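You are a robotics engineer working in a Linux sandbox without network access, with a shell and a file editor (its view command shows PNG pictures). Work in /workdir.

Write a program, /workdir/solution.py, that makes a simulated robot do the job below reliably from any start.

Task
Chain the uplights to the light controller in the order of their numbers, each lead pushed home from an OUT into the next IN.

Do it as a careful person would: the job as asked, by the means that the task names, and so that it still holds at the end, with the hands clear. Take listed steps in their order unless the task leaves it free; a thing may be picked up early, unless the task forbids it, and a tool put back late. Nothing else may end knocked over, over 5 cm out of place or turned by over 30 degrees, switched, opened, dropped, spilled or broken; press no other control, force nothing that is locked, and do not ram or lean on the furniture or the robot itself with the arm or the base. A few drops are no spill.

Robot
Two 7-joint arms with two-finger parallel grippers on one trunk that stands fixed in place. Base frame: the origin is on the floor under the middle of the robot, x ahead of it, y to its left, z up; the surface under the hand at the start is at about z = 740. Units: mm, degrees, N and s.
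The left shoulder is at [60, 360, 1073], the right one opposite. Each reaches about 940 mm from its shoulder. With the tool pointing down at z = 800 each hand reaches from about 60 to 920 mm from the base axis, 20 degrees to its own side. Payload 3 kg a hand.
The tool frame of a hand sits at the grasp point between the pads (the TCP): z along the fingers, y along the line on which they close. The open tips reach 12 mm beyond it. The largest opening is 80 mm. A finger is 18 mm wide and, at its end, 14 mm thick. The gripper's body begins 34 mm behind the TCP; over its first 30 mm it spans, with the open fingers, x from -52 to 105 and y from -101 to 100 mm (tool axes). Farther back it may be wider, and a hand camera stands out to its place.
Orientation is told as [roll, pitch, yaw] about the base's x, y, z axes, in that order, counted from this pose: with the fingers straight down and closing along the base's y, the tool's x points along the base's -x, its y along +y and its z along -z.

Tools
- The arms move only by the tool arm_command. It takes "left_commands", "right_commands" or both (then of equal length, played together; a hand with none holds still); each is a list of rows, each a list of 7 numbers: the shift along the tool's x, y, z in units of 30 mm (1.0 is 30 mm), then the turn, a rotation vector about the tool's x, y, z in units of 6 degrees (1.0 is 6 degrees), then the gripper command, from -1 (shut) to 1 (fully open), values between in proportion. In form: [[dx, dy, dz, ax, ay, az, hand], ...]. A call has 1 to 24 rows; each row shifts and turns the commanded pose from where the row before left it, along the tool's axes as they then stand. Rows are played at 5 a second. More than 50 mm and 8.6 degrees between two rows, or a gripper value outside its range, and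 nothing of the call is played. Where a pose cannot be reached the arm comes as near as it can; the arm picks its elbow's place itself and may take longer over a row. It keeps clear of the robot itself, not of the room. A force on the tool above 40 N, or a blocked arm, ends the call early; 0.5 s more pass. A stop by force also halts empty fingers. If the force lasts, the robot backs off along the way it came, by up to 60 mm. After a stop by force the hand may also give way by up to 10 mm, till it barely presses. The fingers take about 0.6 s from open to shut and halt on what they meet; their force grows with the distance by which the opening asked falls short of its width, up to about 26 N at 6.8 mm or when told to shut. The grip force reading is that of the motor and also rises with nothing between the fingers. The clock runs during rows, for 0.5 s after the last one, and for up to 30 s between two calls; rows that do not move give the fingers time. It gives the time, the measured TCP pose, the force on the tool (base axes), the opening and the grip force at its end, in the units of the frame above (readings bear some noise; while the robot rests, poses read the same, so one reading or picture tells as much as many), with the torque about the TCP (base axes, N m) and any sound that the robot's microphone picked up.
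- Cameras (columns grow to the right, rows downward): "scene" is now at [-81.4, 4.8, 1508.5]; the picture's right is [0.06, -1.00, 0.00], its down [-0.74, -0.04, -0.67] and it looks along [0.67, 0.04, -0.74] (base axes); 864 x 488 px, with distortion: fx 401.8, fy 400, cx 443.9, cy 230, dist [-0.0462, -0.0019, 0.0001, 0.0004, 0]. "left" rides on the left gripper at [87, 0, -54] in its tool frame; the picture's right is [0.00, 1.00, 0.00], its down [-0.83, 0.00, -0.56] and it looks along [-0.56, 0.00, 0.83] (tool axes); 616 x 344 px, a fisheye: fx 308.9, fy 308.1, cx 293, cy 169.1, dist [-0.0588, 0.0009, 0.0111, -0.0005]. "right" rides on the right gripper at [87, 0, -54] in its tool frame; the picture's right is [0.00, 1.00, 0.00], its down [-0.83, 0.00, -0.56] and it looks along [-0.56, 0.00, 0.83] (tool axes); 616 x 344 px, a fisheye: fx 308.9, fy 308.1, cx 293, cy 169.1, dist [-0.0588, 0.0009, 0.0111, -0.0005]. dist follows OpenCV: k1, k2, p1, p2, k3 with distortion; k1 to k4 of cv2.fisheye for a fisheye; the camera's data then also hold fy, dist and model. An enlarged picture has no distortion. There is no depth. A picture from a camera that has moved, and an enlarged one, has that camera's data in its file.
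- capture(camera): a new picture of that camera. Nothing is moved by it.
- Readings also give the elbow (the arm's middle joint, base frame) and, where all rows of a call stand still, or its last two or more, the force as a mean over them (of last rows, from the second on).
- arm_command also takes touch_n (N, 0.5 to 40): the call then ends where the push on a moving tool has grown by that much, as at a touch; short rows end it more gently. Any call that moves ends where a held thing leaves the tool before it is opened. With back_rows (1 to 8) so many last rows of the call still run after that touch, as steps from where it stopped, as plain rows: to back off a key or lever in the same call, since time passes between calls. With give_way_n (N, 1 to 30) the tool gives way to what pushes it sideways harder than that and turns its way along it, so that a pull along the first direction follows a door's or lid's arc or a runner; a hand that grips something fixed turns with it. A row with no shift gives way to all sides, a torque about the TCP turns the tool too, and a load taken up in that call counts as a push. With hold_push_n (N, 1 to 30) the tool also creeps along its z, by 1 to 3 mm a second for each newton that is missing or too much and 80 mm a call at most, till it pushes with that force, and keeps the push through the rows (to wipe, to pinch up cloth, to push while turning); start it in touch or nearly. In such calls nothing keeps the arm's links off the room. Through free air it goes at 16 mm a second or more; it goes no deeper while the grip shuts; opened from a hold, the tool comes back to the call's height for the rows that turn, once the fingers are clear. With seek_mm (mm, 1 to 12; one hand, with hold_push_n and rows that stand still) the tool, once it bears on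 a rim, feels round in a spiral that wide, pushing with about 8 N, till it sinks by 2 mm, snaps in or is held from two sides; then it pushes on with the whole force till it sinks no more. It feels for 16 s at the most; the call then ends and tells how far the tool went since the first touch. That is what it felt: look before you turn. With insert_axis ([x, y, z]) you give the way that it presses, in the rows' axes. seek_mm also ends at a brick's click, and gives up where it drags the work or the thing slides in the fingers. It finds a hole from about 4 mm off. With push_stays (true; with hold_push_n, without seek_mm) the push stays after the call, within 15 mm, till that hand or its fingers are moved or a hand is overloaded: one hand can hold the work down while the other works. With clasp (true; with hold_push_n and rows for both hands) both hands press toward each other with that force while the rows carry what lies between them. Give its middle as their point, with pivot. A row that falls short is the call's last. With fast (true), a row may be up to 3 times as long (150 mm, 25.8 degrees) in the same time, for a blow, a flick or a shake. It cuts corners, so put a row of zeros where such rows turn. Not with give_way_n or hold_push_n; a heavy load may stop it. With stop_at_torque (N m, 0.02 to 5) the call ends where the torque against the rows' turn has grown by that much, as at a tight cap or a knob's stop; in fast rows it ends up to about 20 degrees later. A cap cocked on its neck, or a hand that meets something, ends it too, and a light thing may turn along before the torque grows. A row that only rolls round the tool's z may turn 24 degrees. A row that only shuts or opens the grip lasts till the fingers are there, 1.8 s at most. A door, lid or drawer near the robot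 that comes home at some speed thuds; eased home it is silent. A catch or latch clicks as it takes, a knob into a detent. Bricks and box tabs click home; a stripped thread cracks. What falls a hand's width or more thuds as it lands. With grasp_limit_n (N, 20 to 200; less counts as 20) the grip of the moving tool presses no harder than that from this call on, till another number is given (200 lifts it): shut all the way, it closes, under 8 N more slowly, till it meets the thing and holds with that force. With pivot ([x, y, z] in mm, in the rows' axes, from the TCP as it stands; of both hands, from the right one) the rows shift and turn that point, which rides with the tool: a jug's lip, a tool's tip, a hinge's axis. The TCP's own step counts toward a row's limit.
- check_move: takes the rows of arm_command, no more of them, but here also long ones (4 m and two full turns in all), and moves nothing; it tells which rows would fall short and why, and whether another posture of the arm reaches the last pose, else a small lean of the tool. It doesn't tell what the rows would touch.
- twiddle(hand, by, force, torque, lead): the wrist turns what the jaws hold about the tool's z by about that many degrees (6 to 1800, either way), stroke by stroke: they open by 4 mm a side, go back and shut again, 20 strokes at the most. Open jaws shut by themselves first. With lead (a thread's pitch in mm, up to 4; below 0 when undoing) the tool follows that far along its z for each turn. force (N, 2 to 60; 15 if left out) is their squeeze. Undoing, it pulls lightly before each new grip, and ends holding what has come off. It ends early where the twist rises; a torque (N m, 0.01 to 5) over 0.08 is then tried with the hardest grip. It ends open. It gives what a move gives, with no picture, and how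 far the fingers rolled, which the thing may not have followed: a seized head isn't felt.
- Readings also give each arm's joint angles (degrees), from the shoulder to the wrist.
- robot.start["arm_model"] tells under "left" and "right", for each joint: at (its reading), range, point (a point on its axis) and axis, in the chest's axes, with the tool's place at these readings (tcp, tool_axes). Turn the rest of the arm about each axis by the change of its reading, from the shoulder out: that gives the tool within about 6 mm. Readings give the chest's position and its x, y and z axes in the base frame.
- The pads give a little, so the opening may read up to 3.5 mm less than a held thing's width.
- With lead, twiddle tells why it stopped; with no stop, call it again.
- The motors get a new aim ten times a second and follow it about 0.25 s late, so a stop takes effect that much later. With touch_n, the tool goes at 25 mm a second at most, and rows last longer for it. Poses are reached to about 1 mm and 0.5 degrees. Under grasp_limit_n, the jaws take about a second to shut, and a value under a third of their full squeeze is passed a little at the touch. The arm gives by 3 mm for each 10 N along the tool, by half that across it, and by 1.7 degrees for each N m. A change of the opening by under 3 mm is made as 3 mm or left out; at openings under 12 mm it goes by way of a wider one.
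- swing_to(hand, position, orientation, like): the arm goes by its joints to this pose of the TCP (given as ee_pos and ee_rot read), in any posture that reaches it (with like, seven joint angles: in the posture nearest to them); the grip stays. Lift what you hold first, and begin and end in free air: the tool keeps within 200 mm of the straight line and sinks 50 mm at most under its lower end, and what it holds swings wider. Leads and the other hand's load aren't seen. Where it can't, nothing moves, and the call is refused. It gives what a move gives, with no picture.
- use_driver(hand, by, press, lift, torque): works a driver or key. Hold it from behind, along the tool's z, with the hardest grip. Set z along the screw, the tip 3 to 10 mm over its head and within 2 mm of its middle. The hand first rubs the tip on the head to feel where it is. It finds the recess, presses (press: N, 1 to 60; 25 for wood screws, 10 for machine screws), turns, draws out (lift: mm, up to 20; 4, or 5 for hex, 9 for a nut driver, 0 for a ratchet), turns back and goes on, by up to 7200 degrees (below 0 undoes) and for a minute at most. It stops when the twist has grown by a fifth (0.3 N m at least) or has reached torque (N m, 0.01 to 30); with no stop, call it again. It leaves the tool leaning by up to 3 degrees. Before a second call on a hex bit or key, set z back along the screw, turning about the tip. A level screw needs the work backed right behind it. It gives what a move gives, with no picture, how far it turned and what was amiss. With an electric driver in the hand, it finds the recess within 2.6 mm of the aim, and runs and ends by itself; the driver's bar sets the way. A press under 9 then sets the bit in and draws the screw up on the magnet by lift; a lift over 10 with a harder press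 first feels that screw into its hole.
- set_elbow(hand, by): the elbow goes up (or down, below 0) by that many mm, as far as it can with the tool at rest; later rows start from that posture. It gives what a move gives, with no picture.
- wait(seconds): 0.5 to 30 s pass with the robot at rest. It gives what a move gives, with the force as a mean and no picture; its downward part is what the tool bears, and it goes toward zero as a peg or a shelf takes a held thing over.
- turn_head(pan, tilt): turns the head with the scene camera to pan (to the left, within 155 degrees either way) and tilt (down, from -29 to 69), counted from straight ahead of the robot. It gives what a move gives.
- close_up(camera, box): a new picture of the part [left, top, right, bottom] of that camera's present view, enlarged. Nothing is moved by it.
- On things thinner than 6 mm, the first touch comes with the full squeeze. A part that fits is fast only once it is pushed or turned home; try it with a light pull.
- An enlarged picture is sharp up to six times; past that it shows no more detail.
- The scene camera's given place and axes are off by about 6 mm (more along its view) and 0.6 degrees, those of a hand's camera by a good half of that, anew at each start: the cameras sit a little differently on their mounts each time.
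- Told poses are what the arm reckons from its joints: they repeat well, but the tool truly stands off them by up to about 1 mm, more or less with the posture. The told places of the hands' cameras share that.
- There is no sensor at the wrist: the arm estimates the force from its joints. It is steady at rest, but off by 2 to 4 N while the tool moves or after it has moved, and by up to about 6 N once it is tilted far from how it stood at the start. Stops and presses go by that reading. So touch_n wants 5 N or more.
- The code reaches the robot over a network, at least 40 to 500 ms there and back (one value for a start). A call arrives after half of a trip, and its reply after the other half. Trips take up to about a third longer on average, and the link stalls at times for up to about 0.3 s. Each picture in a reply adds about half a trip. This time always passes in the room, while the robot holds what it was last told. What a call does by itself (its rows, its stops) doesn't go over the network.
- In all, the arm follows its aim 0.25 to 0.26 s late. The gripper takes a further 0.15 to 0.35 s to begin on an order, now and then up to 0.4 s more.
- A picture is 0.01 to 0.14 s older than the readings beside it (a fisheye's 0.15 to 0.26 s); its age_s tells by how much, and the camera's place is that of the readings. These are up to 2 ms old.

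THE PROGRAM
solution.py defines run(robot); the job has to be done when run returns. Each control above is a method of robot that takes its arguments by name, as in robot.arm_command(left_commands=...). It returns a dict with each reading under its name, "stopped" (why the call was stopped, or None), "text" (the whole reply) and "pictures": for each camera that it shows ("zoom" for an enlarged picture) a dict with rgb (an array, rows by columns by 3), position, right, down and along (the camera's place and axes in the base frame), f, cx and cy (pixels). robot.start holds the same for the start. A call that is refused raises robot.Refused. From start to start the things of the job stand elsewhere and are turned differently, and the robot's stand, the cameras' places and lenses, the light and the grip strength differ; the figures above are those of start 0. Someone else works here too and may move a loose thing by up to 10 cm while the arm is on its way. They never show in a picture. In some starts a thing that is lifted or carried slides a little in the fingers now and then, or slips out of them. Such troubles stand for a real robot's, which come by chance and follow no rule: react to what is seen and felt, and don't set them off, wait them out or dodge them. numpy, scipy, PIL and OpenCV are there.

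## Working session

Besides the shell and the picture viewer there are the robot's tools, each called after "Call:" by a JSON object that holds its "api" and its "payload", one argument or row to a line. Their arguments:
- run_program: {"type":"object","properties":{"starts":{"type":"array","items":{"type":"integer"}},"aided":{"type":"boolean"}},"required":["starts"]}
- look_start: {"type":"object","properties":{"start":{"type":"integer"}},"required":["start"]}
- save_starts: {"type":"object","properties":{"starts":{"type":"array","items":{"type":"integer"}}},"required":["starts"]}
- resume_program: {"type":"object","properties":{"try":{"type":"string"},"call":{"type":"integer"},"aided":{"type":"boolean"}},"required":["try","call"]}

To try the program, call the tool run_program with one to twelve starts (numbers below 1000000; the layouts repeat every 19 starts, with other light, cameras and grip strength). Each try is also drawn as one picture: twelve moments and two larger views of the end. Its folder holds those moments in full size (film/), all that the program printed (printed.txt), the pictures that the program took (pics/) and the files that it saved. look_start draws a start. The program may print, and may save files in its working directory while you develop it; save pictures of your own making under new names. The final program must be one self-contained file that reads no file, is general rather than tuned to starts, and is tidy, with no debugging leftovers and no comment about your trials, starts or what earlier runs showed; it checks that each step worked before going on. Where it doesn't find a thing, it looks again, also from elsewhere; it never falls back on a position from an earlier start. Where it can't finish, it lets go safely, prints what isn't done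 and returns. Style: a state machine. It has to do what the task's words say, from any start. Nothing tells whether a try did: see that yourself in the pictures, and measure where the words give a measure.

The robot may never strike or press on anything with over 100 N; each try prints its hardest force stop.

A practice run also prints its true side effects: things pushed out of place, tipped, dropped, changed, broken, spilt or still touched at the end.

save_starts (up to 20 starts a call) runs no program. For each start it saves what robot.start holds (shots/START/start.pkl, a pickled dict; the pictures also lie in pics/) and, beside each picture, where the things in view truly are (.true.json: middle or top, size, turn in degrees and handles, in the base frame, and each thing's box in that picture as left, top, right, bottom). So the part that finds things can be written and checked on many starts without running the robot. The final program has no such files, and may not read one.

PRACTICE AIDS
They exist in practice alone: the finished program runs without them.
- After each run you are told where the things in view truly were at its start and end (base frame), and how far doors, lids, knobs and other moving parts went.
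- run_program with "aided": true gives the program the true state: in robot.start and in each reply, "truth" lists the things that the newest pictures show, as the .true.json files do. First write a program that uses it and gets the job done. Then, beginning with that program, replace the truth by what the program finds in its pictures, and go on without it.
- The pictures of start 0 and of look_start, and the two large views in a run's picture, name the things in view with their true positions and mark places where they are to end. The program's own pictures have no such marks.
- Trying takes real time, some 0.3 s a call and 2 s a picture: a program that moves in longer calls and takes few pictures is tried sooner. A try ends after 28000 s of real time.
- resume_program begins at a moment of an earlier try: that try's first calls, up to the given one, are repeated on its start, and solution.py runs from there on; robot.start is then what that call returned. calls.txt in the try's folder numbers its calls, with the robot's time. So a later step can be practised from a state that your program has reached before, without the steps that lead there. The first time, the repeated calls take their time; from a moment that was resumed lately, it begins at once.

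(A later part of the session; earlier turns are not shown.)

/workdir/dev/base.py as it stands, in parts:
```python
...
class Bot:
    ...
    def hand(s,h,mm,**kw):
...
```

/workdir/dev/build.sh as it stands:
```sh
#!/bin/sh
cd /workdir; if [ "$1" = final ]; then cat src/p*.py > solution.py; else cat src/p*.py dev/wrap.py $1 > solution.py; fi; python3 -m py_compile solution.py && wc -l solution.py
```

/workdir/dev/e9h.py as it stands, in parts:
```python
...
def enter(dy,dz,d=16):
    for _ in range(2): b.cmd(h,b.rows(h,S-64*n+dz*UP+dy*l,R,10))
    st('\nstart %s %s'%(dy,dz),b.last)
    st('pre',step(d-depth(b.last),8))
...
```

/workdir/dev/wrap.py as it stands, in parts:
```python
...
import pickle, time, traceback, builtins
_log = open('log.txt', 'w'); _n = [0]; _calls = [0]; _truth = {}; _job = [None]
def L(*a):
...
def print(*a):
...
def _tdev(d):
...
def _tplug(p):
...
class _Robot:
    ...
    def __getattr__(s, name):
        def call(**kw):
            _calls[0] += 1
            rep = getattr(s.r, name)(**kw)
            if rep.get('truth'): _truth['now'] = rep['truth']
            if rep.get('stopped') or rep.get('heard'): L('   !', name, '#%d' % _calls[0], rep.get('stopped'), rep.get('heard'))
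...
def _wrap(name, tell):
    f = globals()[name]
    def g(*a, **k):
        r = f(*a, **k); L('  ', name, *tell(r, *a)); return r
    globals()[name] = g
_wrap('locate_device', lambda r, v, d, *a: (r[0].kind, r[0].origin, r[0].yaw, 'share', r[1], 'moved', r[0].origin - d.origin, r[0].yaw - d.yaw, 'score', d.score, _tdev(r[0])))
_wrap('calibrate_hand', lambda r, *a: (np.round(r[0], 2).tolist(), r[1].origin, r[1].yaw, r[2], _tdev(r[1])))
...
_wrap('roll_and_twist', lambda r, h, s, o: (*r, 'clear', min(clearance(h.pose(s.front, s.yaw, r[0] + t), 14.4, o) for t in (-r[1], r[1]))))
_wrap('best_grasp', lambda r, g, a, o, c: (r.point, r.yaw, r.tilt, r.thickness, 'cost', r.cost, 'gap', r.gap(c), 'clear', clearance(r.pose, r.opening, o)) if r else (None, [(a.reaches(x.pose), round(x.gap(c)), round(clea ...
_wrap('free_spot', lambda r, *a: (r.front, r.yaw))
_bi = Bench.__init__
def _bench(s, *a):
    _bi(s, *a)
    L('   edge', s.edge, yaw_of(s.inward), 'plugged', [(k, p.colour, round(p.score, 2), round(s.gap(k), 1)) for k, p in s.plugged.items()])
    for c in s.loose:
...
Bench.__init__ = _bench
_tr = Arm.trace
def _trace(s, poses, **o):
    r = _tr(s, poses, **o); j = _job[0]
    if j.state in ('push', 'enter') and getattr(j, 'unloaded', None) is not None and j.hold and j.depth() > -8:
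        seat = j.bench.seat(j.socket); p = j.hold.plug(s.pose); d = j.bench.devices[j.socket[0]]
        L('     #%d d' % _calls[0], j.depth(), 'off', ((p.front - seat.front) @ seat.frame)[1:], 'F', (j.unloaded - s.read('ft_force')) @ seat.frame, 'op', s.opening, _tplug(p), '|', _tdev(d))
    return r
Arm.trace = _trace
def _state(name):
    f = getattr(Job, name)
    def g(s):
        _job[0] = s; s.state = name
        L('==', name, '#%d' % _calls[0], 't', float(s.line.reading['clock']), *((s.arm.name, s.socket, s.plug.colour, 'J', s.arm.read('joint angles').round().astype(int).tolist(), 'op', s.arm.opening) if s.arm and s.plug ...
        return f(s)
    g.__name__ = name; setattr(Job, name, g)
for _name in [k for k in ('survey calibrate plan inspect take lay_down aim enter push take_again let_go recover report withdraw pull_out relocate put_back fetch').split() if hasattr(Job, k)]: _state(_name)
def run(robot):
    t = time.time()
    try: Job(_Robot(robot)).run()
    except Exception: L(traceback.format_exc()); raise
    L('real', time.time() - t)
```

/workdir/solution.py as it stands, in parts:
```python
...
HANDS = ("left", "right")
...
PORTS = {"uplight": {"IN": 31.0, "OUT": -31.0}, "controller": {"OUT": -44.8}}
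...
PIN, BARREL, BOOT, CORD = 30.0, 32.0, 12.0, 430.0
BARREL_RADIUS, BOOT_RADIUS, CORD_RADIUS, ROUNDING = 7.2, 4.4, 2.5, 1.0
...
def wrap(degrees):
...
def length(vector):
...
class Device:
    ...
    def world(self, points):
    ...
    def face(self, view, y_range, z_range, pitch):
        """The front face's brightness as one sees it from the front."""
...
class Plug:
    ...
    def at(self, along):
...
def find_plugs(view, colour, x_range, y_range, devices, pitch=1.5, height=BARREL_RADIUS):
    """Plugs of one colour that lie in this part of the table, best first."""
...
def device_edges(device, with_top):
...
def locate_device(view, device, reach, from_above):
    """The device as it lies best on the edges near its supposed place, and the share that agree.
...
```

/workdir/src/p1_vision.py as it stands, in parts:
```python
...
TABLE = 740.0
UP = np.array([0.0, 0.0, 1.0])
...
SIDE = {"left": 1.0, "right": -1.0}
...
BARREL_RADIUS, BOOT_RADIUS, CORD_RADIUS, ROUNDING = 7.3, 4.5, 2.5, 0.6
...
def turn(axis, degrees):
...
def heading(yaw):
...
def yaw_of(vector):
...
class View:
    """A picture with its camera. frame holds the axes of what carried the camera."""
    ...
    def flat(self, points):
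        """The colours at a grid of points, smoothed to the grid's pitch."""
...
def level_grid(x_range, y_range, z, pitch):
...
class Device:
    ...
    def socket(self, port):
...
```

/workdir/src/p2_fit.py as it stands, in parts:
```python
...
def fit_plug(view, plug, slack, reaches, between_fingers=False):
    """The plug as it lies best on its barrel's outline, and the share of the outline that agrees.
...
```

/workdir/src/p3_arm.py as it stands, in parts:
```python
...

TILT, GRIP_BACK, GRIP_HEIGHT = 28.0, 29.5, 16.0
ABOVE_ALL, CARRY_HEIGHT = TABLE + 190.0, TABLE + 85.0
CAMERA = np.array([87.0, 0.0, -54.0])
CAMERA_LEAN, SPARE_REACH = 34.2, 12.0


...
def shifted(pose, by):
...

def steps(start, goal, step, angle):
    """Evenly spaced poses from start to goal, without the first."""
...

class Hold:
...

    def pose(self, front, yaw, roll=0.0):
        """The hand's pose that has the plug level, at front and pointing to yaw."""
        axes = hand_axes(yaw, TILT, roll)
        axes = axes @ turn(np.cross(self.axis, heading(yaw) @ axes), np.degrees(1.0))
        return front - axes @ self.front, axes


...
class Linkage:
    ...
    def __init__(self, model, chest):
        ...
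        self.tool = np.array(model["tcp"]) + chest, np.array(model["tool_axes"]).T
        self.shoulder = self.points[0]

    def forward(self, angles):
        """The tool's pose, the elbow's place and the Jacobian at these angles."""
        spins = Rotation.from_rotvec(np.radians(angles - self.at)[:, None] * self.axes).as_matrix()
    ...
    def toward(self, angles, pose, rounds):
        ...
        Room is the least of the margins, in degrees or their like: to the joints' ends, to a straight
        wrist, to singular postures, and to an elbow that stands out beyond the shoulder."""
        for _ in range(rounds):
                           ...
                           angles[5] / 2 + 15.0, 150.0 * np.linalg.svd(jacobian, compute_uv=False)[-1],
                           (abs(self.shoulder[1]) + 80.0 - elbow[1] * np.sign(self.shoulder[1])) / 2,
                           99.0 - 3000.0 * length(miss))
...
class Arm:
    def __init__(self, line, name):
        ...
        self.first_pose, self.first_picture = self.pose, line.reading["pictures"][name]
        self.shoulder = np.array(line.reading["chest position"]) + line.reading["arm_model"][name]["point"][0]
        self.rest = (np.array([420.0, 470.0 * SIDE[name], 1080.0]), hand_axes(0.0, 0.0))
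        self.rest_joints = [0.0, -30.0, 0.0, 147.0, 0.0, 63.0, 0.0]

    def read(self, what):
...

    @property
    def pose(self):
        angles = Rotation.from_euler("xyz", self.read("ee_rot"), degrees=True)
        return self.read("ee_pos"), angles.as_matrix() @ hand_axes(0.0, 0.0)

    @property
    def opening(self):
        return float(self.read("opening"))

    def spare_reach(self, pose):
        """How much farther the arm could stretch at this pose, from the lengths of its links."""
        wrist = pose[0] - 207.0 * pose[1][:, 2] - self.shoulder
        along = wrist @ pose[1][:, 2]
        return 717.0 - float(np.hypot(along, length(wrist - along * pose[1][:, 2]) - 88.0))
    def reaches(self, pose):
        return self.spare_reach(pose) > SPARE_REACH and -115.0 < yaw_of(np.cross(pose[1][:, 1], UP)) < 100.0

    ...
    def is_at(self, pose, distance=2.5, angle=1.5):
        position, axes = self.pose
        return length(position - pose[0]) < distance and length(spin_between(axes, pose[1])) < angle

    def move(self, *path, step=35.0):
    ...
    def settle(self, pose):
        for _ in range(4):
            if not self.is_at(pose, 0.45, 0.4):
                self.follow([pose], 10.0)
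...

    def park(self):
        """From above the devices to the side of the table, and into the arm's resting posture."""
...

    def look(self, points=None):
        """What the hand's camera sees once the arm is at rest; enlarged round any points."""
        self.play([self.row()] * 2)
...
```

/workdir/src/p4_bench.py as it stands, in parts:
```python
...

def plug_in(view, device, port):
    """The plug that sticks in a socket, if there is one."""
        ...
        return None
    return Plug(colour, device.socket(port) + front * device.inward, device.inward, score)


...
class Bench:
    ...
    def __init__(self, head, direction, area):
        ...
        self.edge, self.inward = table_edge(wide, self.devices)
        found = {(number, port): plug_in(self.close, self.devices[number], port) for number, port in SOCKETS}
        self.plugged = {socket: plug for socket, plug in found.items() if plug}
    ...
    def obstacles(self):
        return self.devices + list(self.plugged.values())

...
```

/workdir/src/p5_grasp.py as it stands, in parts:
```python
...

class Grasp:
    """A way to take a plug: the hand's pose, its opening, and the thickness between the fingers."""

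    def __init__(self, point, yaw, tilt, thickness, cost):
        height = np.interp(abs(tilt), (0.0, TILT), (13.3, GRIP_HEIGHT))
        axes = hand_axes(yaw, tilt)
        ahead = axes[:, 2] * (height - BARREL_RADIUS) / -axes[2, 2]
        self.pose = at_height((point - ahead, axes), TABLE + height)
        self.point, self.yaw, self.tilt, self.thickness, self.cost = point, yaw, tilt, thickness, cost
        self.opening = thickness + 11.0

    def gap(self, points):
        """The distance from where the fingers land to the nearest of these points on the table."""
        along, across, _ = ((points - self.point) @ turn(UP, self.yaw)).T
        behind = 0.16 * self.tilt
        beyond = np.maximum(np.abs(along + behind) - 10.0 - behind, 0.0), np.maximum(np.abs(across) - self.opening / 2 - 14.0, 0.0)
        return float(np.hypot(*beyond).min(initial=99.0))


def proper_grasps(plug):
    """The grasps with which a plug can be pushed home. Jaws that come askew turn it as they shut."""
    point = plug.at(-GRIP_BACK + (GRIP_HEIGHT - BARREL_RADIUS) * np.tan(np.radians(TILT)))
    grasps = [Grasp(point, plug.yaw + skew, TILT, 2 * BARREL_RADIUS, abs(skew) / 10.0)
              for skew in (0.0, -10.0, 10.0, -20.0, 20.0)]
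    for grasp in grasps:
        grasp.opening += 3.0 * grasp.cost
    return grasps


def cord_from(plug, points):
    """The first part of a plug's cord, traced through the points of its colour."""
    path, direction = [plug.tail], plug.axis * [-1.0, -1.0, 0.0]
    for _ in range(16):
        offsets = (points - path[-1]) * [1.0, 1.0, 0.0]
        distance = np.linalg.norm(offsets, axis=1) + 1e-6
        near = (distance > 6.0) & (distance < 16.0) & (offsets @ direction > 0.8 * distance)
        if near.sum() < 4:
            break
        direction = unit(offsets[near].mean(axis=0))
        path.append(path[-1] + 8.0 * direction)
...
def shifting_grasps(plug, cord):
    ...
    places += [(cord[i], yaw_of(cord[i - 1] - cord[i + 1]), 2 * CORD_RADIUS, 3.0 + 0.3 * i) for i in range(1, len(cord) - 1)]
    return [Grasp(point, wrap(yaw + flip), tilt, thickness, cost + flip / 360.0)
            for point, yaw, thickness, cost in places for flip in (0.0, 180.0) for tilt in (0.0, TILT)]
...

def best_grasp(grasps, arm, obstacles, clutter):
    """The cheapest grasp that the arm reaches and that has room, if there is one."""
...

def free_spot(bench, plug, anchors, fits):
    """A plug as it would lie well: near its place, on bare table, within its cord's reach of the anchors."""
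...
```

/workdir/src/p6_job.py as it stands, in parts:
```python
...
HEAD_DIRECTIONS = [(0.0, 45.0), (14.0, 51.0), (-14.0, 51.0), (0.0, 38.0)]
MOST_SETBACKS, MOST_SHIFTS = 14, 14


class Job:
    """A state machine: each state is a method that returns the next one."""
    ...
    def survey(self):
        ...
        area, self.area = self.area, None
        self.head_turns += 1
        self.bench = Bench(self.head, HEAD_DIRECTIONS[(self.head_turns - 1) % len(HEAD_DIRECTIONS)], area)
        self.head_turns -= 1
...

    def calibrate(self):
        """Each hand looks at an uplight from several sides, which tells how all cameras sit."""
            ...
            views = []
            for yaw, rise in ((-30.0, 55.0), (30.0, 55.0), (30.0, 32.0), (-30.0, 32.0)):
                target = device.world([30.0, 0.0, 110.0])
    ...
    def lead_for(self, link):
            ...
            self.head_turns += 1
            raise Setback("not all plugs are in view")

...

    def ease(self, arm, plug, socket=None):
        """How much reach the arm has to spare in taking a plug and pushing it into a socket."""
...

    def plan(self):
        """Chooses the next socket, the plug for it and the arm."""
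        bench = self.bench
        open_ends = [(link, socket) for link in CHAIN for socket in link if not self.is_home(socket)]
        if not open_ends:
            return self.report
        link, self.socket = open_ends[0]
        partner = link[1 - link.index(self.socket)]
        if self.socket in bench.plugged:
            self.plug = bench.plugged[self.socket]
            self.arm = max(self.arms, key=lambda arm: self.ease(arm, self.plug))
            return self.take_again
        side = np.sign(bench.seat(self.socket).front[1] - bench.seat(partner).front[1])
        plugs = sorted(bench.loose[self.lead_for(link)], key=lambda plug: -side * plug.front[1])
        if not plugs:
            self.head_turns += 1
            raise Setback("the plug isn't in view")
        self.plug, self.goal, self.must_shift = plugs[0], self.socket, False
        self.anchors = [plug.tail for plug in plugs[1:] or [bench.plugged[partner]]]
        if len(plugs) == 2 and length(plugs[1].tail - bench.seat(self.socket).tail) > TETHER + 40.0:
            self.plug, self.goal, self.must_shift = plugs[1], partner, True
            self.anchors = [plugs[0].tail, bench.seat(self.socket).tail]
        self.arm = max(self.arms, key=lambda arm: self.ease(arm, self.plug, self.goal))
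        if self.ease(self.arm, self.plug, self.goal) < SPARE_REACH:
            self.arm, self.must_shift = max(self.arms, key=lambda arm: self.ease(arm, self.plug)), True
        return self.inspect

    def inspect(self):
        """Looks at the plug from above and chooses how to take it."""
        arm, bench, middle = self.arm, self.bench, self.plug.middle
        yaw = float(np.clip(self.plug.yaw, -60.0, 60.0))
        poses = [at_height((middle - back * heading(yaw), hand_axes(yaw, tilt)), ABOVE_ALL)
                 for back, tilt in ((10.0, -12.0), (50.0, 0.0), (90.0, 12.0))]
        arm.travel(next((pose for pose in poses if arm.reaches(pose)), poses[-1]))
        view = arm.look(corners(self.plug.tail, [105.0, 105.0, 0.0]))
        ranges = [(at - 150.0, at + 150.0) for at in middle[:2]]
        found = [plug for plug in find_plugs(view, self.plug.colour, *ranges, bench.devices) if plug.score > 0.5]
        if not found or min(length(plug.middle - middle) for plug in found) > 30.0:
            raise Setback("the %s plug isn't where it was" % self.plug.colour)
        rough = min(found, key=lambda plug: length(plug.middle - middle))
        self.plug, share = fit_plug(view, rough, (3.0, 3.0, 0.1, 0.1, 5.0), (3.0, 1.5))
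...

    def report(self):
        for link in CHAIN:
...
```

View /workdir/v/a.png

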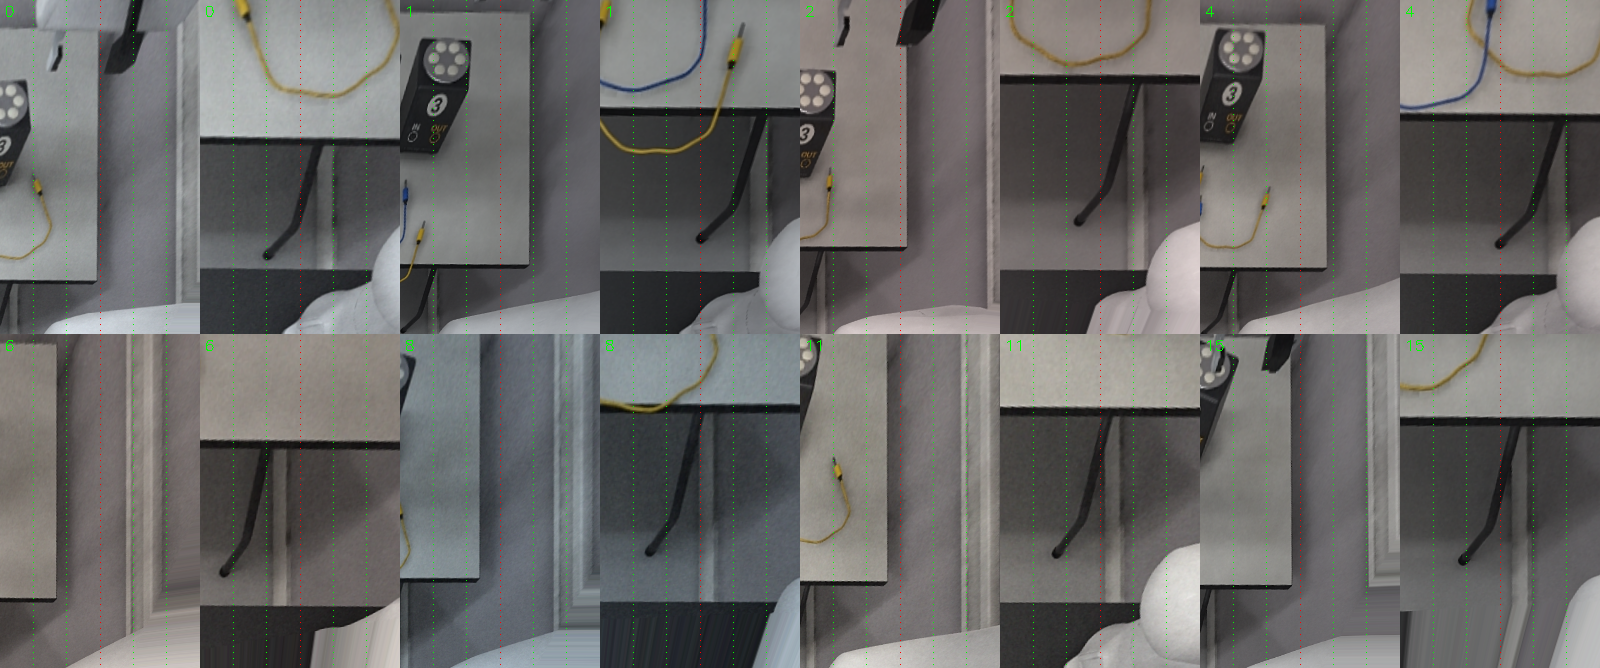

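```bash
cd /workdir
python3 - <<'E'
s=open('src/p3_arm.py').read()
def rep(a,b):
    global s
    assert s.count(a)==1,(s.count(a),a); s=s.replace(a,b)
rep('''TILT, GRIP_BACK, GRIP_HEIGHT = 28.0, 29.5, 16.0
ABOVE_ALL, CARRY_HEIGHT = TABLE + 190.0, TABLE + 85.0
CAMERA = np.array([87.0, 0.0, -54.0])
CAMERA_LEAN, SPARE_REACH = 34.2, 12.0
''','''TILT, GRIP_BACK, GRIP_HEIGHT = 28.0, 31.5, 16.0
GRIP_POINT = -GRIP_BACK + (GRIP_HEIGHT - BARREL_RADIUS) * np.tan(np.radians(TILT))
CARRY_HEIGHT, ABOVE_ALL, SWING_HEIGHT = TABLE + 85.0, TABLE + 190.0, TABLE + 270.0
CAMERA, CAMERA_LEAN = np.array([87.0, 0.0, -54.0]), 34.2
SPARE_REACH, GOOD_ROOM = 12.0, 12.0
''')
rep('''    def pose(self, front, yaw, roll=0.0):
        """The hand's pose that has the plug level, at front and pointing to yaw."""
        axes = hand_axes(yaw, TILT, roll)
        axes = axes @ turn(np.cross(self.axis, heading(yaw) @ axes), np.degrees(1.0))
        return front - axes @ self.front, axes
''','''    def pose(self, front, yaw, roll=0.0, along=GRIP_POINT):
        """The hand's pose that has the plug at front and pointing to yaw.

        A plug can pitch between the pads; it is then in place at the point that along names."""
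        axes = hand_axes(yaw, TILT, roll)
        return front + along * heading(yaw) - axes @ (self.front + along * self.axis), axes
''')
rep('''        self.shoulder = self.points[0]

    def forward''','''        self.shoulder = self.points[0]
        self.outmost = abs(self.shoulder[1]) + 80.0

    def forward''')
rep('''to singular postures, and to an elbow that stands out beyond the shoulder."""''','''to singular postures, and to the elbow's outmost place."""''')
rep('''(abs(self.shoulder[1]) + 80.0 - elbow[1] * np.sign(self.shoulder[1])) / 2,''','''(self.outmost - elbow[1] * np.sign(self.shoulder[1])) / 2,''')
rep('''        self.shoulder = np.array(line.reading["chest position"]) + line.reading["arm_model"][name]["point"][0]
        self.rest = (np.array([420.0, 470.0 * SIDE[name], 1080.0]), hand_axes(0.0, 0.0))
        self.rest_joints = [0.0, -30.0, 0.0, 147.0, 0.0, 63.0, 0.0]
''','''        self.linkage = Linkage(line.reading["arm_model"][name], np.array(line.reading["chest position"]))
        self.rest = (np.array([380.0, 340.0 * SIDE[name], 1200.0]), hand_axes(0.0, 0.0))
''')
rep('''    def spare_reach(self, pose):''','''    @property
    def angles(self):
        return self.read("joint angles")

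    def keep_off(self, wall):
        """Keeps the resting hand and the elbow away from a wall on this arm's side."""
        self.rest[0][1] = SIDE[self.name] * min(340.0, abs(wall.y) - 260.0)
        self.linkage.outmost = min(440.0, abs(wall.y) - 70.0)

    def spare_reach(self, pose):''')
rep("pose[1][:, 2] - self.shoulder\n","pose[1][:, 2] - self.linkage.shoulder\n")
rep("and -115.0 < yaw_of(np.cross(pose[1][:, 1], UP)) < 100.0","and abs(yaw_of(np.cross(pose[1][:, 1], UP))) < 110.0")
rep('''        for _ in range(4):
            if not self.is_at(pose, 0.45, 0.4):''','''        for _ in range(2):
            if not self.is_at(pose, 0.6, 0.5):''')
a=s.index('    def park(self):'); b=s.index('    def look(self, points=None):\n        """What the hand')
s=s[:a]+'''    def overview(self, plug):
        """A pose high above a plug from which the hand's camera sees it."""
        yaw = float(np.clip(plug.yaw, -60.0, 60.0))
        poses = [at_height((plug.middle - back * heading(way), hand_axes(way, tilt)), SWING_HEIGHT)
                 for back, tilt in ((20.0, -10.0), (70.0, 0.0), (120.0, 12.0), (170.0, 24.0)) for way in (yaw, 0.0)]
        return next((pose for pose in poses if self.spare_reach(pose) > 50.0), poses[-1])

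    def swing(self, pose, angles):
        """From high above the table to another such pose, and into the posture with these angles."""
        orientation = Rotation.from_matrix(pose[1] @ hand_axes(0.0, 0.0)).as_euler("xyz", degrees=True)
        for _ in range(2):
            try:
                self.line.order("swing_to", hand=self.name, position=pose[0].tolist(),
                                orientation=orientation.tolist(), like=list(angles))
                return
            except self.line.robot.Refused:
                self.follow([pose], 45.0)

    def park(self):
        """From above the devices to the arm's resting posture, out of the scene camera's view."""
        upright = self.linkage.toward(np.array([0.0, -45.0, 0.0, 140.0, 0.0, 85.0, 0.0]), self.rest, 9)[0]
        if self.pose[0][2] < SWING_HEIGHT - 5.0:
            self.follow([at_height(self.pose, SWING_HEIGHT)], 45.0)
        if not self.is_at(self.rest, 10.0, 5.0) or np.abs(self.angles - upright).max() > 30.0:
            self.swing(self.rest, upright.tolist())

'''+s[b:]
open('src/p3_arm.py','w').write(s)

s=open('src/p4_bench.py').read()
rep('''def plug_in(view, device, port):''','''class Wall:
    """What stands beyond the table's right end."""

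    def __init__(self, view, devices, edge):
        first = min(device.origin[1] for device in devices) - 130.0
        grid = level_grid((edge[0] + 30.0, edge[0] + 280.0), (first - 350.0, first), TABLE, 4.0)
        profile = np.median(view.flat(grid).max(axis=2), axis=0)
        self.y = float(grid[0, (profile[2:] - profile[:-2]).argmax() + 1, 1])

    def distance(self, points):
        return points[..., 1] - self.y + 10.0


def plug_in(view, device, port):''')
rep('''        found = {(number, port)''','''        self.wall = Wall(wide, self.devices, self.edge)
        found = {(number, port)''')
rep("return self.devices + list(self.plugged.values())","return self.devices + list(self.plugged.values()) + [self.wall]")
open('src/p4_bench.py','w').write(s)
E
cat > dev/w2.py <<'E'
import pickle,glob
for f in sorted(glob.glob('src/p[1-5]*.py')): exec(open(f).read())
LAY=pickle.load(open('dev/layouts.pkl','rb'))
for i in range(19):
    S=pickle.load(open('shots/%d/start.pkl'%i,'rb')); v=View(S['pictures']['scene'],np.eye(3),np.zeros(6))
    D=[Device(*t) for t in LAY[i][0]]; e,inw=table_edge(v,D); w=Wall(v,D,e)
    print(i,len(D),e.round(),round(yaw_of(inw),1),'wall',round(w.y),'devs',[d.origin[:2].round().astype(int).tolist() for d in D],'miny plug',min(round(p[1][1]) for p in LAY[i][1]))
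K=Linkage(S['arm_model']['right'],np.array(S['chest position']))
for y in(-340,-210):
    q,r=K.toward(np.array([0.0, -45.0, 0.0, 140.0, 0.0, 85.0, 0.0]),(np.array([380.,y,1200]),hand_axes(0,0)),9); print(q.round(),r,K.forward(q)[1].round())
for n in (16,20):
    d=pickle.load(open('runs/017_start0/v%d.pkl'%n,'rb')); v=View(d['picture'],d['frame'],d['mount'])
    for kind,o,yaw,port in(('controller',[663.1,294.1,740.1],-1.05,'OUT'),('uplight',[658.8,-72.4,740.3],-5.5,'IN')):
        dev=Device(kind,o,yaw); p=plug_in(v,dev,port)
        if p:
            q,sh=fit_plug(v,p,(4,.7,.7,.3,.3),(4,2,1.5)); print(n,kind,((dev.socket(port)-p.front)@dev.inward).round(1),((dev.socket(port)-q.front)@q.frame).round(1),sh,[ (a['name'],a['centre']) for a in d['truth'] if 'red p' in a['name']])
E
python3 dev/w2.py
```

```text
0 4 [365.  20. 740.] -1.0 wall -591 devs [[662, 290], [651, 84], [656, -71], [629, -243]] miny plug -390
1 4 [408. -65. 740.] -1.0 wall -690 devs [[737, 194], [741, 0], [728, -139], [738, -338]] miny plug -354
2 4 [462. -31. 740.] 0.5 wall -620 devs [[774, 227], [751, 46], [762, -115], [665, -272]] miny plug -392
3 4 [466. -23. 740.] -1.0 wall -639 devs [[779, 225], [765, 47], [757, -115], [749, -271]] miny plug -394
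4 4 [400. -77. 740.] 0.5 wall -682 devs [[716, 183], [745, -4], [710, -143], [788, -330]] miny plug -491
5 4 [408. -32. 740.] -1.0 wall -616 devs [[731, 231], [708, 33], [738, -113], [687, -300]] miny plug -388
6 4 [412. 127. 740.] -1.0 wall -470 devs [[733, 372], [694, 199], [712, 32], [774, -118]] miny plug -123
7 4 [359.  19. 740.] 0.5 wall -563 devs [[666, 283], [657, 84], [656, -59], [768, -223]] miny plug -422
8 4 [469.  80. 740.] 0.5 wall -541 devs [[763, 359], [776, 157], [758, -6], [778, -181]] miny plug -282
9 4 [362.  30. 740.] 0.5 wall -577 devs [[670, 291], [656, 101], [679, -43], [642, -221]] miny plug -382
10 4 [410.  33. 740.] 0.5 wall -572 devs [[716, 306], [733, 101], [746, -52], [740, -212]] miny plug -306
11 4 [460.  18. 740.] 0.5 wall -561 devs [[762, 282], [775, 86], [772, -55], [825, -229]] miny plug -420
12 4 [471.  21. 740.] -2.5 wall -566 devs [[752, 254], [756, 78], [779, -71], [795, -230]] miny plug -350
13 2 [419. 292. 740.] -1.0 wall -119 devs [[728, 384], [751, 189]] miny plug -115
14 4 [366. 112. 740.] -1.0 wall -467 devs [[660, 352], [692, 184], [701, 32], [676, -143]] miny plug -273
15 4 [449.  14. 740.] 0.5 wall -576 devs [[756, 272], [786, 95], [752, -68], [828, -232]] miny plug -225
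16 4 [423. -41. 740.] 0.5 wall -611 devs [[701, 216], [727, 38], [721, -112], [727, -295]] miny plug -423
17 4 [470. -22. 740.] 0.5 wall -603 devs [[764, 255], [778, 54], [769, -109], [737, -279]] miny plug -386
18 4 [368.  79. 740.] 0.5 wall -527 devs [[657, 355], [675, 152], [670, 2], [686, -183]] miny plug -282
[  1. -43.   2. 139.   1.  85.   2.] 40.240753967135134 [ -97. -360. 1359.]
[  5. -39.  15. 135.   9.  84.  16.] 44.17539301542513 [ -77. -352. 1369.]
16 controller -3.5 [ 1.  -0.4 -0. ] 0.8875 [('red plug', [654.0, 249.0, 790.0]), ('red plug', [573.0, 223.0, 748.0])]
20 controller -3.5 [1.4 0.1 0.1] 0.8875 [('red plug', [654.0, 249.0, 790.0]), ('red plug', [651.0, -40.0, 790.0])]
20 uplight -2.0 [ 4.  -0.3  0.1] 0.8875 [('red plug', [654.0, 249.0, 790.0]), ('red plug', [651.0, -40.0, 790.0])]
```

```bash
cd /workdir && python3 - <<'E'
def rep(a,b):
    global s
    assert s.count(a)==1,(s.count(a),a); s=s.replace(a,b)
s=open('src/p4_bench.py').read()
rep('''    return Plug(colour, device.socket(port) + front * device.inward, device.inward, score)
''','''    rough = Plug(colour, device.socket(port) + (front - 4.0) * device.inward, device.inward, score)
    return fit_plug(view, rough, (4.0, 0.7, 0.7, 0.3, 0.3), (4.0, 2.0, 1.5))[0]
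''')
open('src/p4_bench.py','w').write(s)

s=open('src/p5_grasp.py').read()
a=s.index('class Grasp:'); b=s.index('    def gap(self, points):')
s=s[:a]+'''class Grasp:
    """A way to take a plug: the hand's pose, its opening, and the thickness between the fingers."""

    def __init__(self, plug, point, yaw, tilt, thickness, cost):
        height = np.interp(abs(tilt), (0.0, TILT), (13.3, GRIP_HEIGHT))
        axes = hand_axes(yaw, tilt)
        ahead = axes[:, 2] * (height - BARREL_RADIUS) / -axes[2, 2]
        self.pose = at_height((point - ahead, axes), TABLE + height)
        self.point, self.yaw, self.tilt, self.thickness, self.cost = point, yaw, tilt, thickness, cost
        self.plug, self.opening = plug, thickness + 11.0

    @property
    def hold(self):
        """How the plug will sit in the hand. Jaws that come askew turn it as they shut."""
        skew = wrap(2.0 * (self.yaw - self.plug.yaw)) / 2.0 if self.thickness > 2 * CORD_RADIUS else 0.0
        front = self.point + turn(UP, skew) @ (self.plug.front - self.point)
        return Hold(Plug(self.plug.colour, front, heading(self.plug.yaw + skew)), self.pose)

    def pose_at(self, spot):
        """The hand's pose that lays the plug at another spot."""
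        hold = self.hold
        axes = turn(UP, spot.yaw - hold.plug(self.pose).yaw) @ self.pose[1]
        return at_height((spot.front - axes @ hold.front, axes), self.pose[0][2] + 0.5)

    def shedding(self, clutter):
        """Poses that draw the plug back and up, nose down, from under a cord that lies across it."""
        tip = self.plug.at(PIN)
        ahead, reach = heading(yaw_of(tip - self.point)), length(tip - self.point)
        along, across, _ = ((clutter - self.point) @ turn(UP, yaw_of(ahead))).T
        crossing = along[(along > 0.0) & (along < reach + 8.0) & (np.abs(across) < 11.0)]
        if len(crossing) < 4:
            return []
        slide, poses = reach - crossing.min() + 25.0, []
        for back, rise, dip in ((8.0, 3.0, 0.0), (slide, 14.0, 12.0), (slide + 20.0, 50.0, 28.0)):
            nod = turn(np.cross(UP, ahead), min(dip, self.tilt + 15.0))
            poses.append((self.point + nod @ (self.pose[0] - self.point) - back * ahead + rise * UP, nod @ self.pose[1]))
        return poses

'''+s[b:]
a=s.index('def proper_grasps'); b=s.index('def cord_from')
s=s[:a]+'''def proper_grasps(plug):
    """The grasps with which a plug can be pushed home."""
    grasps = [Grasp(plug, plug.at(GRIP_POINT), plug.yaw + skew, TILT, 2 * BARREL_RADIUS, abs(skew) / 10.0)
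              for skew in (0.0, -10.0, 10.0, -20.0, 20.0)]
    for grasp in grasps:
        grasp.opening += 3.0 * grasp.cost
    return grasps


'''+s[b:]
rep("return [Grasp(point, wrap(yaw + flip)","return [Grasp(plug, point, wrap(yaw + flip)")
open('src/p5_grasp.py','w').write(s)

s=open('src/p6_job.py').read()
a=s.index('    def ease(self, arm, plug, socket=None):'); b=s.index('    def report(self):')
s=s[:a]+'''    def plan(self):
        """Chooses the next socket, the plug for it and the arm."""
        bench = self.bench
        open_ends = [(link, socket) for link in CHAIN for socket in link if not self.is_home(socket)]
        if not open_ends or self.shifts > MOST_SHIFTS:
            return self.report
        link, socket = open_ends[0]
        if socket in bench.plugged:
            self.errand = Errand(bench, bench.plugged[socket], socket, [], False)
            self.errand.choose_arm(self.arms)
            return self.take_again
        partner = link[1 - link.index(socket)]
        side = np.sign(bench.seat(socket).front[1] - bench.seat(partner).front[1])
        plugs = sorted(bench.loose[self.lead_for(link)], key=lambda plug: -side * plug.front[1])
        if len(plugs) < 2 - (partner in bench.plugged):
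            raise Setback("a plug isn't in view")
        other = plugs[1] if len(plugs) == 2 else bench.plugged[partner]
        if len(plugs) == 2 and length(other.tail - bench.seat(socket).tail) > TETHER + 40.0:
            self.errand = Errand(bench, other, partner, [plugs[0].tail, bench.seat(socket).tail], True)
        else:
            self.errand = Errand(bench, plugs[0], socket, [other.tail], False)
        self.errand.choose_arm(self.arms)
        return self.inspect

    def inspect(self):
        """Looks at the plug from above and chooses how to take it."""
        errand, bench = self.errand, self.bench
        arm, colour, middle = errand.arm, errand.plug.colour, errand.plug.middle
        arm.swing(arm.overview(errand.plug), errand.posture)
        view = arm.look(corners(errand.plug.tail, [115.0, 115.0, 0.0]))
        ranges = [(at - 150.0, at + 150.0) for at in middle[:2]]
        found = [plug for plug in find_plugs(view, colour, *ranges, bench.devices)
                 if plug.score > 0.5 and length(plug.middle - middle) < 30.0]
        if not found:
            raise Setback("the %s plug isn't where it was" % colour)
        errand.plug = fit_plug(view, found[0], (3.0, 3.0, 0.1, 0.1, 5.0), (3.0, 1.5))[0]
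        points = coloured_points(view, *ranges, bench.devices, 1.5)
        cord = cord_from(errand.plug, points[colour])
        errand.choose_grasp(cord, others_among(points, errand.plug, cord), self.failed)
        arm.prepare(errand.way())
        return self.take

    def holds(self):
        return -3.0 < self.errand.arm.opening - self.errand.thickness < 1.2

    def close_on(self, pose, opening, name):
        """Brings the fingers down round a plug and shuts them."""
        arm = self.errand.arm
        near, top = way_up(pose, ABOVE_ALL, opening, self.bench.obstacles)
        arm.asked = opening
        arm.move(top, near)
        arm.settle(drawn_back(pose, 18.0))
        if arm.feel_to(pose, 4.0) > 3.0:
            raise Setback("the fingers met something above the %s plug" % name)
        arm.grip(0.0)
        if not self.holds():
            raise Setback("the fingers missed the %s plug" % name)

    def take(self):
        """Takes the plug and lifts it."""
        errand = self.errand
        arm, grasp = errand.arm, errand.grasp
        self.failed.append(grasp.pose)
        self.close_on(grasp.pose, grasp.opening, errand.plug.colour)
        errand.hold = grasp.hold
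        arm.move(*errand.lifting, step=20.0)
        if not self.holds():
            raise Setback("the %s plug slipped out" % errand.plug.colour)
        self.failed.pop()
        return self.lay_down if errand.shifting else self.aim

    def lay_down(self):
        """Lays the plug where it can be taken well, or back where it was."""
        errand, obstacles = self.errand, self.bench.obstacles
        arm, hold, errand.hold = errand.arm, errand.hold, None
        self.shifts += 1
        near, top = way_up(errand.place, CARRY_HEIGHT, errand.thickness, obstacles, hold)
        arm.move(*route(arm.pose, top, errand.thickness, obstacles, hold), near, step=20.0)
        arm.feel_to(errand.place, 4.0)
        return self.let_go

    def aim(self):
        """Measures the socket and the plug in one picture, in front of the device's plain face."""
        errand, bench = self.errand, self.bench
        arm, device = errand.arm, errand.device
        arm.move(*route(arm.pose, errand.aiming(errand.hold), errand.thickness, bench.obstacles, errand.hold), step=20.0)
        expected = errand.hold.plug(arm.pose)
        view = arm.look(np.concatenate([corners(expected.middle, 20.0), corners(errand.seat.front, 25.0),
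                                        device_edges(device, False)[:, 0]]))
        if not self.holds():
            raise Setback("the %s plug slipped out" % errand.plug.colour)
        located, share = locate_device(view, device, 8.0, False)
        if share < 0.5:
            raise Setback("%s isn't where it was" % device)
        bench.devices[device.number] = located
        plug, share = fit_plug(view, expected, (2.0, 2.0, 2.0, 3.0, 0.5), (3.0, 1.5, 0.8), True)
        if share < 0.5 or abs(plug.axis[2]) > 0.17:
            raise Setback("the %s plug sits badly in the fingers" % plug.colour)
        errand.hold = Hold(plug, arm.pose)
        return self.enter

    def enter(self):
        """Brings the pin into the socket, up to where it begins to resist."""
        errand, arm = self.errand, self.errand.arm
        errand.choose_roll()
        back = min(errand.depth, -45.0)
        paths = [[arm.pose, shifted(errand.inserted(back - more), rise * UP), errand.inserted(-15.0)]
                 for more in (0.0, 30.0, 60.0) for rise in (25.0, 10.0)]
        path = clearest(paths, errand.thickness, self.bench.obstacles, errand.hold)
        arm.move(*path[1:], step=15.0)
        arm.settle(errand.inserted(-4.0))
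        errand.unloaded = arm.read("ft_force")
        self.line.sounds.clear()
        arm.follow([errand.inserted(depth) for depth in (4.0, 12.0, 14.0)], 2.0, touch_n=8.0)
        if errand.depth > 4.0:
            return self.push
        arm.move(*path[:0:-1], step=15.0)
        errand.misses += 1
        if errand.misses > 2:
            raise Setback("the pin misses the socket")
        return self.aim

    def push(self):
        """Feeds the plug in till it snaps, twisting it to and fro so that the device needn't take a hard push."""
        errand, arm = self.errand, self.errand.arm
        twists = errand.twist * np.array([0.0, 0.5, 1.0, 0.5, 0.0, -0.5, -1.0, -0.5, 0.0])
        sent, allowed = errand.depth, 10.0
        errand.inside = True
        self.pushed.append(errand.socket)
        while errand.room_ahead > 0.3 and allowed < 22.0:
            before = errand.depth
            force = float((errand.unloaded - arm.read("ft_force")) @ errand.seat.axis)
            feed = float(np.clip(1.0 + 0.35 * (allowed - force), 0.2, min(3.0, errand.room_ahead)))
            stopped = arm.trace([errand.inserted(sent + feed * i / 8, twist) for i, twist in enumerate(twists)])
            if self.line.heard("snap"):
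                self.snapped.add(errand.socket)
            if stopped or errand.socket in self.snapped:
                break
            sent += feed
            allowed += 1.0 if errand.depth - before < 0.5 else 0.0
        return self.let_go

    def take_again(self):
        """Takes hold of a plug that sticks in its socket but isn't home."""
        errand, arm = self.errand, self.errand.arm
        self.snapped.discard(errand.socket)
        if self.pushed.count(errand.socket) > 3:
            return self.report
        arm.swing(arm.overview(errand.plug), errand.posture)
        view = arm.look(np.concatenate([corners(errand.plug.middle, 35.0), device_edges(errand.device, False)[:, 0]]))
        located, share = locate_device(view, errand.device, 6.0, False)
        errand.plug = plug_in(view, located, errand.socket[1])
        if share < 0.4 or errand.plug is None:
            raise Setback("%s isn't where it was" % located)
        self.bench.devices[located.number] = located
        errand.hold, errand.inside = proper_hold(errand.plug.colour), True
        errand.choose_roll()
        pose = errand.hold.pose(errand.plug.front, located.yaw, errand.roll)
        self.close_on(pose, errand.thickness + 10.0, errand.plug.colour)
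        self.line.sounds.clear()
        errand.unloaded = arm.read("ft_force")
        return self.push

    def let_go(self):
        """Opens the fingers and takes the hand up and away."""
        arm, self.errand = self.errand.arm, None
        arm.grip(max(arm.opening, 2 * BARREL_RADIUS) + 9.0)
        if arm.pose[0][2] < ABOVE_ALL - 10.0:
            arm.follow(way_up(arm.pose, ABOVE_ALL, arm.opening, self.bench.obstacles), 20.0)
        return self.survey

    def recover(self):
        """After a setback: frees the hand, and looks at everything anew from another direction."""
        self.setbacks += 1
        errand = self.errand
        if errand is None:
            return self.survey
        return self.lay_down if errand.hold and not errand.inside and self.holds() else self.let_go

'''+s[b:]
a=s.index('class Job:'); b=s.index('    def calibrate(self):')
s=s[:a]+'''class Errand:
    """What is to be done with one plug: pushed into a socket or, when shifting, laid where that can be done.

    The anchors are points that the plug's cord has to reach."""

    def __init__(self, bench, plug, socket, anchors, shifting):
        self.bench, self.plug, self.socket, self.anchors, self.shifting = bench, plug, socket, anchors, shifting
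        self.arms = self.arm = self.posture = self.grasp = self.lifting = self.place = None
        self.hold = self.unloaded = None
        self.roll, self.twist, self.misses, self.inside = 0.0, 0.0, 0, False

    @property
    def device(self):
        return self.bench.devices[self.socket[0]]

    @property
    def seat(self):
        return self.bench.seat(self.socket)

    @property
    def thickness(self):
        return self.grasp.thickness if self.grasp else 2 * BARREL_RADIUS

    @property
    def depth(self):
        """How far the held plug's pin is in the socket."""
        return PIN + float((self.hold.plug(self.arm.pose).front - self.seat.front) @ self.seat.axis)

    @property
    def room_ahead(self):
        """How much farther the hand may go before its body comes too near the device's face."""
        return float((self.seat.front - self.arm.pose[0]) @ self.seat.axis) - NEAREST_TO_FACE

    def inserted(self, depth, twist=0.0):
        """The hand's pose that has the pin so deep in the socket. The socket levels the plug as it enters."""
        along = np.interp(depth, (4.0, 12.0), (PIN, GRIP_POINT))
        return self.hold.pose(self.seat.at(depth - PIN), self.seat.yaw, self.roll + twist, along)

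    def aiming(self, hold):
        """The pose from which the hand's camera sees the socket, and the plug against a plain face."""
        number, port = self.socket
        across, height = (np.sign(PORTS["uplight"][port]) * 45.0, 112.0) if number else (25.0, 72.0)
        poses = [hold.pose(self.device.world([-back, across, height]), self.device.yaw) for back in (85.0, 105.0, 130.0, 160.0)]
        return next((pose for pose in poses if clearance(pose, 15.0, self.bench.obstacles, hold) > 15.0), poses[-1])

    def choose_roll(self):
        own = (self.device, self.bench.plugged.get(self.socket))
        others = [thing for thing in self.bench.obstacles if thing not in own]
        self.roll, self.twist = roll_and_twist(self.hold or proper_hold(None), self.seat, others)

    def ease(self, arm, *places):
        """How much reach the arm has to spare in holding the plug properly at these places."""
        return min(arm.spare_reach(proper_hold(None).pose(place.front, place.yaw)) for place in places)

    def pushing(self):
        """The poses that the hand passes from above the table to where the plug is home."""
        hold = proper_hold(None)
        return [self.aiming(hold)] + [hold.pose(self.seat.front, self.seat.yaw, self.roll + side * self.twist) for side in (-1, 1)]

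    def choose_arm(self, arms):
        """Chooses the arm and its posture. If neither arm can do it all, the plug has to be shifted first."""
        self.arms, choices = arms, []
        self.choose_roll()
        pose = proper_hold(None).pose(self.plug.front, self.plug.yaw)
        taking = [] if self.socket in self.bench.plugged else [at_height(pose, ABOVE_ALL), pose, at_height(pose, CARRY_HEIGHT)]
        for arm in sorted(arms, key=lambda arm: -self.ease(arm, self.plug, self.seat)):
            if not self.shifting and self.ease(arm, self.plug, self.seat) > SPARE_REACH:
                path = [arm.overview(self.plug)] + taking + self.pushing()
                choices.append((*arm.linkage.best_posture(path, arm.angles), arm))
                if choices[-1][0] > GOOD_ROOM:
                    break
        room, self.posture, self.arm = max(choices, key=lambda choice: choice[0], default=(-99.0, None, None))
        if room < 0.0:
            self.shifting, self.arm = True, max(arms, key=lambda arm: self.ease(arm, self.plug))
            self.posture = self.arm.linkage.best_posture([self.arm.overview(self.plug)] * 2, self.arm.angles)[1]

    def choose_grasp(self, cord, clutter, failed):
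        """Chooses the grasp, the way to lift the plug, and where to lay it if it isn't pushed in."""
        obstacles = self.bench.obstacles
        self.grasp = best_grasp(proper_grasps(self.plug), self.arm, obstacles, clutter, failed)
        if self.grasp is None:
            self.shifting = True
            self.grasp = best_grasp(shifting_grasps(self.plug, cord), self.arm, obstacles, clutter, failed)
        if self.grasp is None:
            raise Setback("the %s plug can't be taken" % self.plug.colour)
        pose, hold, shedding = self.grasp.pose, self.grasp.hold, self.grasp.shedding(clutter)
        if shedding and path_clearance([pose] + shedding, self.thickness, obstacles) > 4.0:
            self.lifting = shedding + [at_height((shedding[-1][0], pose[1]), CARRY_HEIGHT)]
        else:
            self.lifting = way_up(pose, CARRY_HEIGHT, self.thickness, obstacles, hold)
        self.place = self.grasp.pose_at(free_spot(self.bench, self.plug, self.anchors, self.fits) if self.shifting else self.plug)

    def fits(self, spot):
        """Whether the plug can be laid at a spot, and be taken from there to its socket."""
        pose, obstacles = self.grasp.pose_at(spot), self.bench.obstacles
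        return (self.arm.reaches(pose) and max(self.ease(arm, spot, self.seat) for arm in self.arms) > 2 * SPARE_REACH
                and all(clearance(shifted(near, 10.0 * UP), 30.0, obstacles) > 20.0 for near in (pose, proper_grasps(spot)[0].pose)))

    def way(self):
        """The poses that the hand will pass once the grasp is chosen."""
        end = [at_height(self.place, CARRY_HEIGHT), self.place] if self.shifting else self.pushing()
        return [at_height(self.grasp.pose, ABOVE_ALL), self.grasp.pose] + self.lifting + end


class Job:
    """A state machine: each state is a method that returns the next one."""

    def __init__(self, robot):
        self.line = Line(robot)
        self.head = Head(self.line)
        self.arms = [Arm(self.line, name) for name in HANDS]
        self.bench, self.errand, self.calibrated = None, None, False
        self.snapped, self.pushed, self.failed = set(), [], []
        self.setbacks, self.shifts = 0, 0

    def run(self):
        state = self.survey
        while state:
            try:
                state = state()
            except (Setback, self.line.robot.Refused) as trouble:
                print("Setback in %s: %s" % (state.__name__, trouble))
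                state = self.recover if self.setbacks < 2 * MOST_SETBACKS else self.report

    def is_home(self, socket):
        """Home is a plug that sits close and was heard to snap, or that went no farther at a second push."""
        if socket not in self.bench.plugged:
            return False
        gap = self.bench.gap(socket)
        return gap < 5.0 if socket in self.snapped else gap < 2.5 and self.pushed.count(socket) > 1

    def survey(self):
        """Takes the arms out of the way and sees how things stand."""
        for arm in self.arms:
            arm.park()
        if self.setbacks > MOST_SETBACKS:
            return self.report
        self.bench = Bench(self.head, HEAD_DIRECTIONS[self.setbacks % len(HEAD_DIRECTIONS)], self.bench and self.bench.area)
        self.arms[HANDS.index("right")].keep_off(self.bench.wall)
        return self.plan if self.calibrated else self.calibrate

'''+s[b:]
rep("            self.head_turns += 1\n            raise Setback(\"not all plugs","            raise Setback(\"not all plugs")
rep("for yaw, rise in ((-30.0, 55.0), (30.0, 55.0), (30.0, 32.0), (-30.0, 32.0)):","for yaw, rise in np.array(((-15.0, 55.0), (40.0, 55.0), (40.0, 32.0), (-15.0, 32.0))) * [SIDE[arm.name], 1.0]:")
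rep("MOST_SETBACKS, MOST_SHIFTS = 14, 14","MOST_SETBACKS, MOST_SHIFTS = 14, 14\nNEAREST_TO_FACE = 24.7")
open('src/p6_job.py','w').write(s)

s=open('src/p5_grasp.py').read()
a=s.index('def best_grasp'); b=s.index('def free_spot')
s=s[:a]+'''def best_grasp(grasps, arm, obstacles, clutter, failed):
    """The cheapest grasp that the arm reaches and that has room, if there is one. Poses that failed are left out."""
    for grasp in sorted(grasps, key=lambda grasp: grasp.cost - 0.3 * min(grasp.gap(clutter), 4.0)):
        if (arm.reaches(grasp.pose) and grasp.gap(clutter) > 0.5 and not any(near(grasp.pose, pose, 4.0, 5.0) for pose in failed)
                and clearance(grasp.pose, grasp.opening, obstacles) > 5.0):
            return grasp
    return None


'''+s[b:]
s=s.replace('near(grasp.pose','alike(grasp.pose')
open('src/p5_grasp.py','w').write(s)

s=open('src/p3_arm.py').read()
rep('''def steps(start''','''def alike(pose, other, distance, angle):
    return length(pose[0] - other[0]) < distance and length(spin_between(pose[1], other[1])) < angle


def steps(start''')
rep('''        position, axes = self.pose
        return length(position - pose[0]) < distance and length(spin_between(axes, pose[1])) < angle
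''','''        return alike(self.pose, pose, distance, angle)
''')
rep('''    def park(self):''','''    def prepare(self, path):
        """High above the table: changes the posture if the arm wouldn't follow a path well in this one."""
        path = [self.pose] + path
        room = self.linkage.room_along(self.angles, path)
        if room < GOOD_ROOM:
            better, angles = self.linkage.best_posture(path, self.angles)
            if better > room + 4.0:
                self.swing(self.pose, angles)

    def park(self):''')
open('src/p3_arm.py','w').write(s)

s=open('dev/wrap.py').read()
a=s.index("_tr = Arm.trace"); b=s.index("for _name in")
s=s[:a]+'''_tr = Arm.trace
def _trace(s, poses, **o):
    r = _tr(s, poses, **o); j = _job[0]; e = j.errand
    if j.state in ('push', 'enter') and e.unloaded is not None and e.hold and e.depth > -8:
        seat = e.seat; p = e.hold.plug(s.pose)
        L('     #%d d' % _calls[0], e.depth, 'off', ((p.at(GRIP_POINT) - seat.front) @ seat.frame)[1:], 'F', (e.unloaded - s.read('ft_force')) @ seat.frame, *(('op', s.opening) if abs(s.opening - 13.8) > .25 else ()), _tplug(p), '|', _tdev(e.device))
    return r
Arm.trace = _trace
_bp = Linkage.best_posture
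def _post(s, path, present):
    t = time.process_time(); r = _bp(s, path, present); L('   posture', 'L' if s.shoulder[1] > 0 else 'R', r[0], r[1] and np.round(r[1]).astype(int).tolist(), 'cpu', time.process_time() - t); return r
Linkage.best_posture = _post
_sw = Arm.swing
def _swing(s, pose, angles):
    t = s.line.reading['clock']; _sw(s, pose, angles); L('   swing', s.name, pose[0], 'J', s.angles.round().astype(int).tolist(), 'off', np.abs(s.angles - angles).max(), 'dt', s.line.reading['clock'] - t)
Arm.swing = _swing
_cg = Errand.choose_grasp
def _choose(s, *a):
    _cg(s, *a); L('   shifting', s.shifting, 'lifting', len(s.lifting), 'place', s.place[0])
Errand.choose_grasp = _choose
def _state(name):
    f = getattr(Job, name)
    def g(s):
        _job[0] = s; s.state = name; e = s.errand
        L('==', name, '#%d' % _calls[0], 't', float(s.line.reading['clock']), *((e.arm.name, e.socket, e.plug.colour, 'J', e.arm.angles.round().astype(int).tolist(), 'op', e.arm.opening) if e and e.arm else ()))
        if name == 'survey': pickle.dump(dict(mounts=[a.mount for a in s.arms], head=s.head.mount, snapped=s.snapped, pushed=s.pushed), open('state%d.pkl' % _calls[0], 'wb'))
        return f(s)
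    g.__name__ = name; setattr(Job, name, g)
'''+s[b:]
rep("lambda r, g, a, o, c: (r.point","lambda r, g, a, o, c, f: (r.point")
rep("            rep = getattr(s.r, name)(**kw)\n","            try: rep = getattr(s.r, name)(**kw)\n            except s.Refused as e: L('   ! refused', name, e); raise\n")
rep("L('   edge', s.edge, yaw_of(s.inward),","L('   edge', s.edge, 'wall', s.wall.y,")
rep("""    def g(*a, **k):
        r = f(*a, **k); L('  ', name, *tell(r, *a)); return r""","""    def g(*a, **k):
        r = f(*a, **k)
        if not _quiet[0]: L('  ', name, *tell(r, *a))
        return r""")
rep("_job = [None]","_job = [None]; _quiet = [0]")
rep("""    _bi(s, *a)
""","""    _quiet[0] = 1
    try: _bi(s, *a)
    finally: _quiet[0] = 0
    L('   devices', *['%d:%s %.1f (%s)' % (d.number, np.round(d.origin[:2]).astype(int).tolist(), d.yaw, _tdev(d)) for d in s.devices])
""")
open('dev/wrap.py','w').write(s)
E
dev/build.sh && python3 -m pyflakes solution.py 2>/dev/null | head
```

```text
1640 solution.py
```

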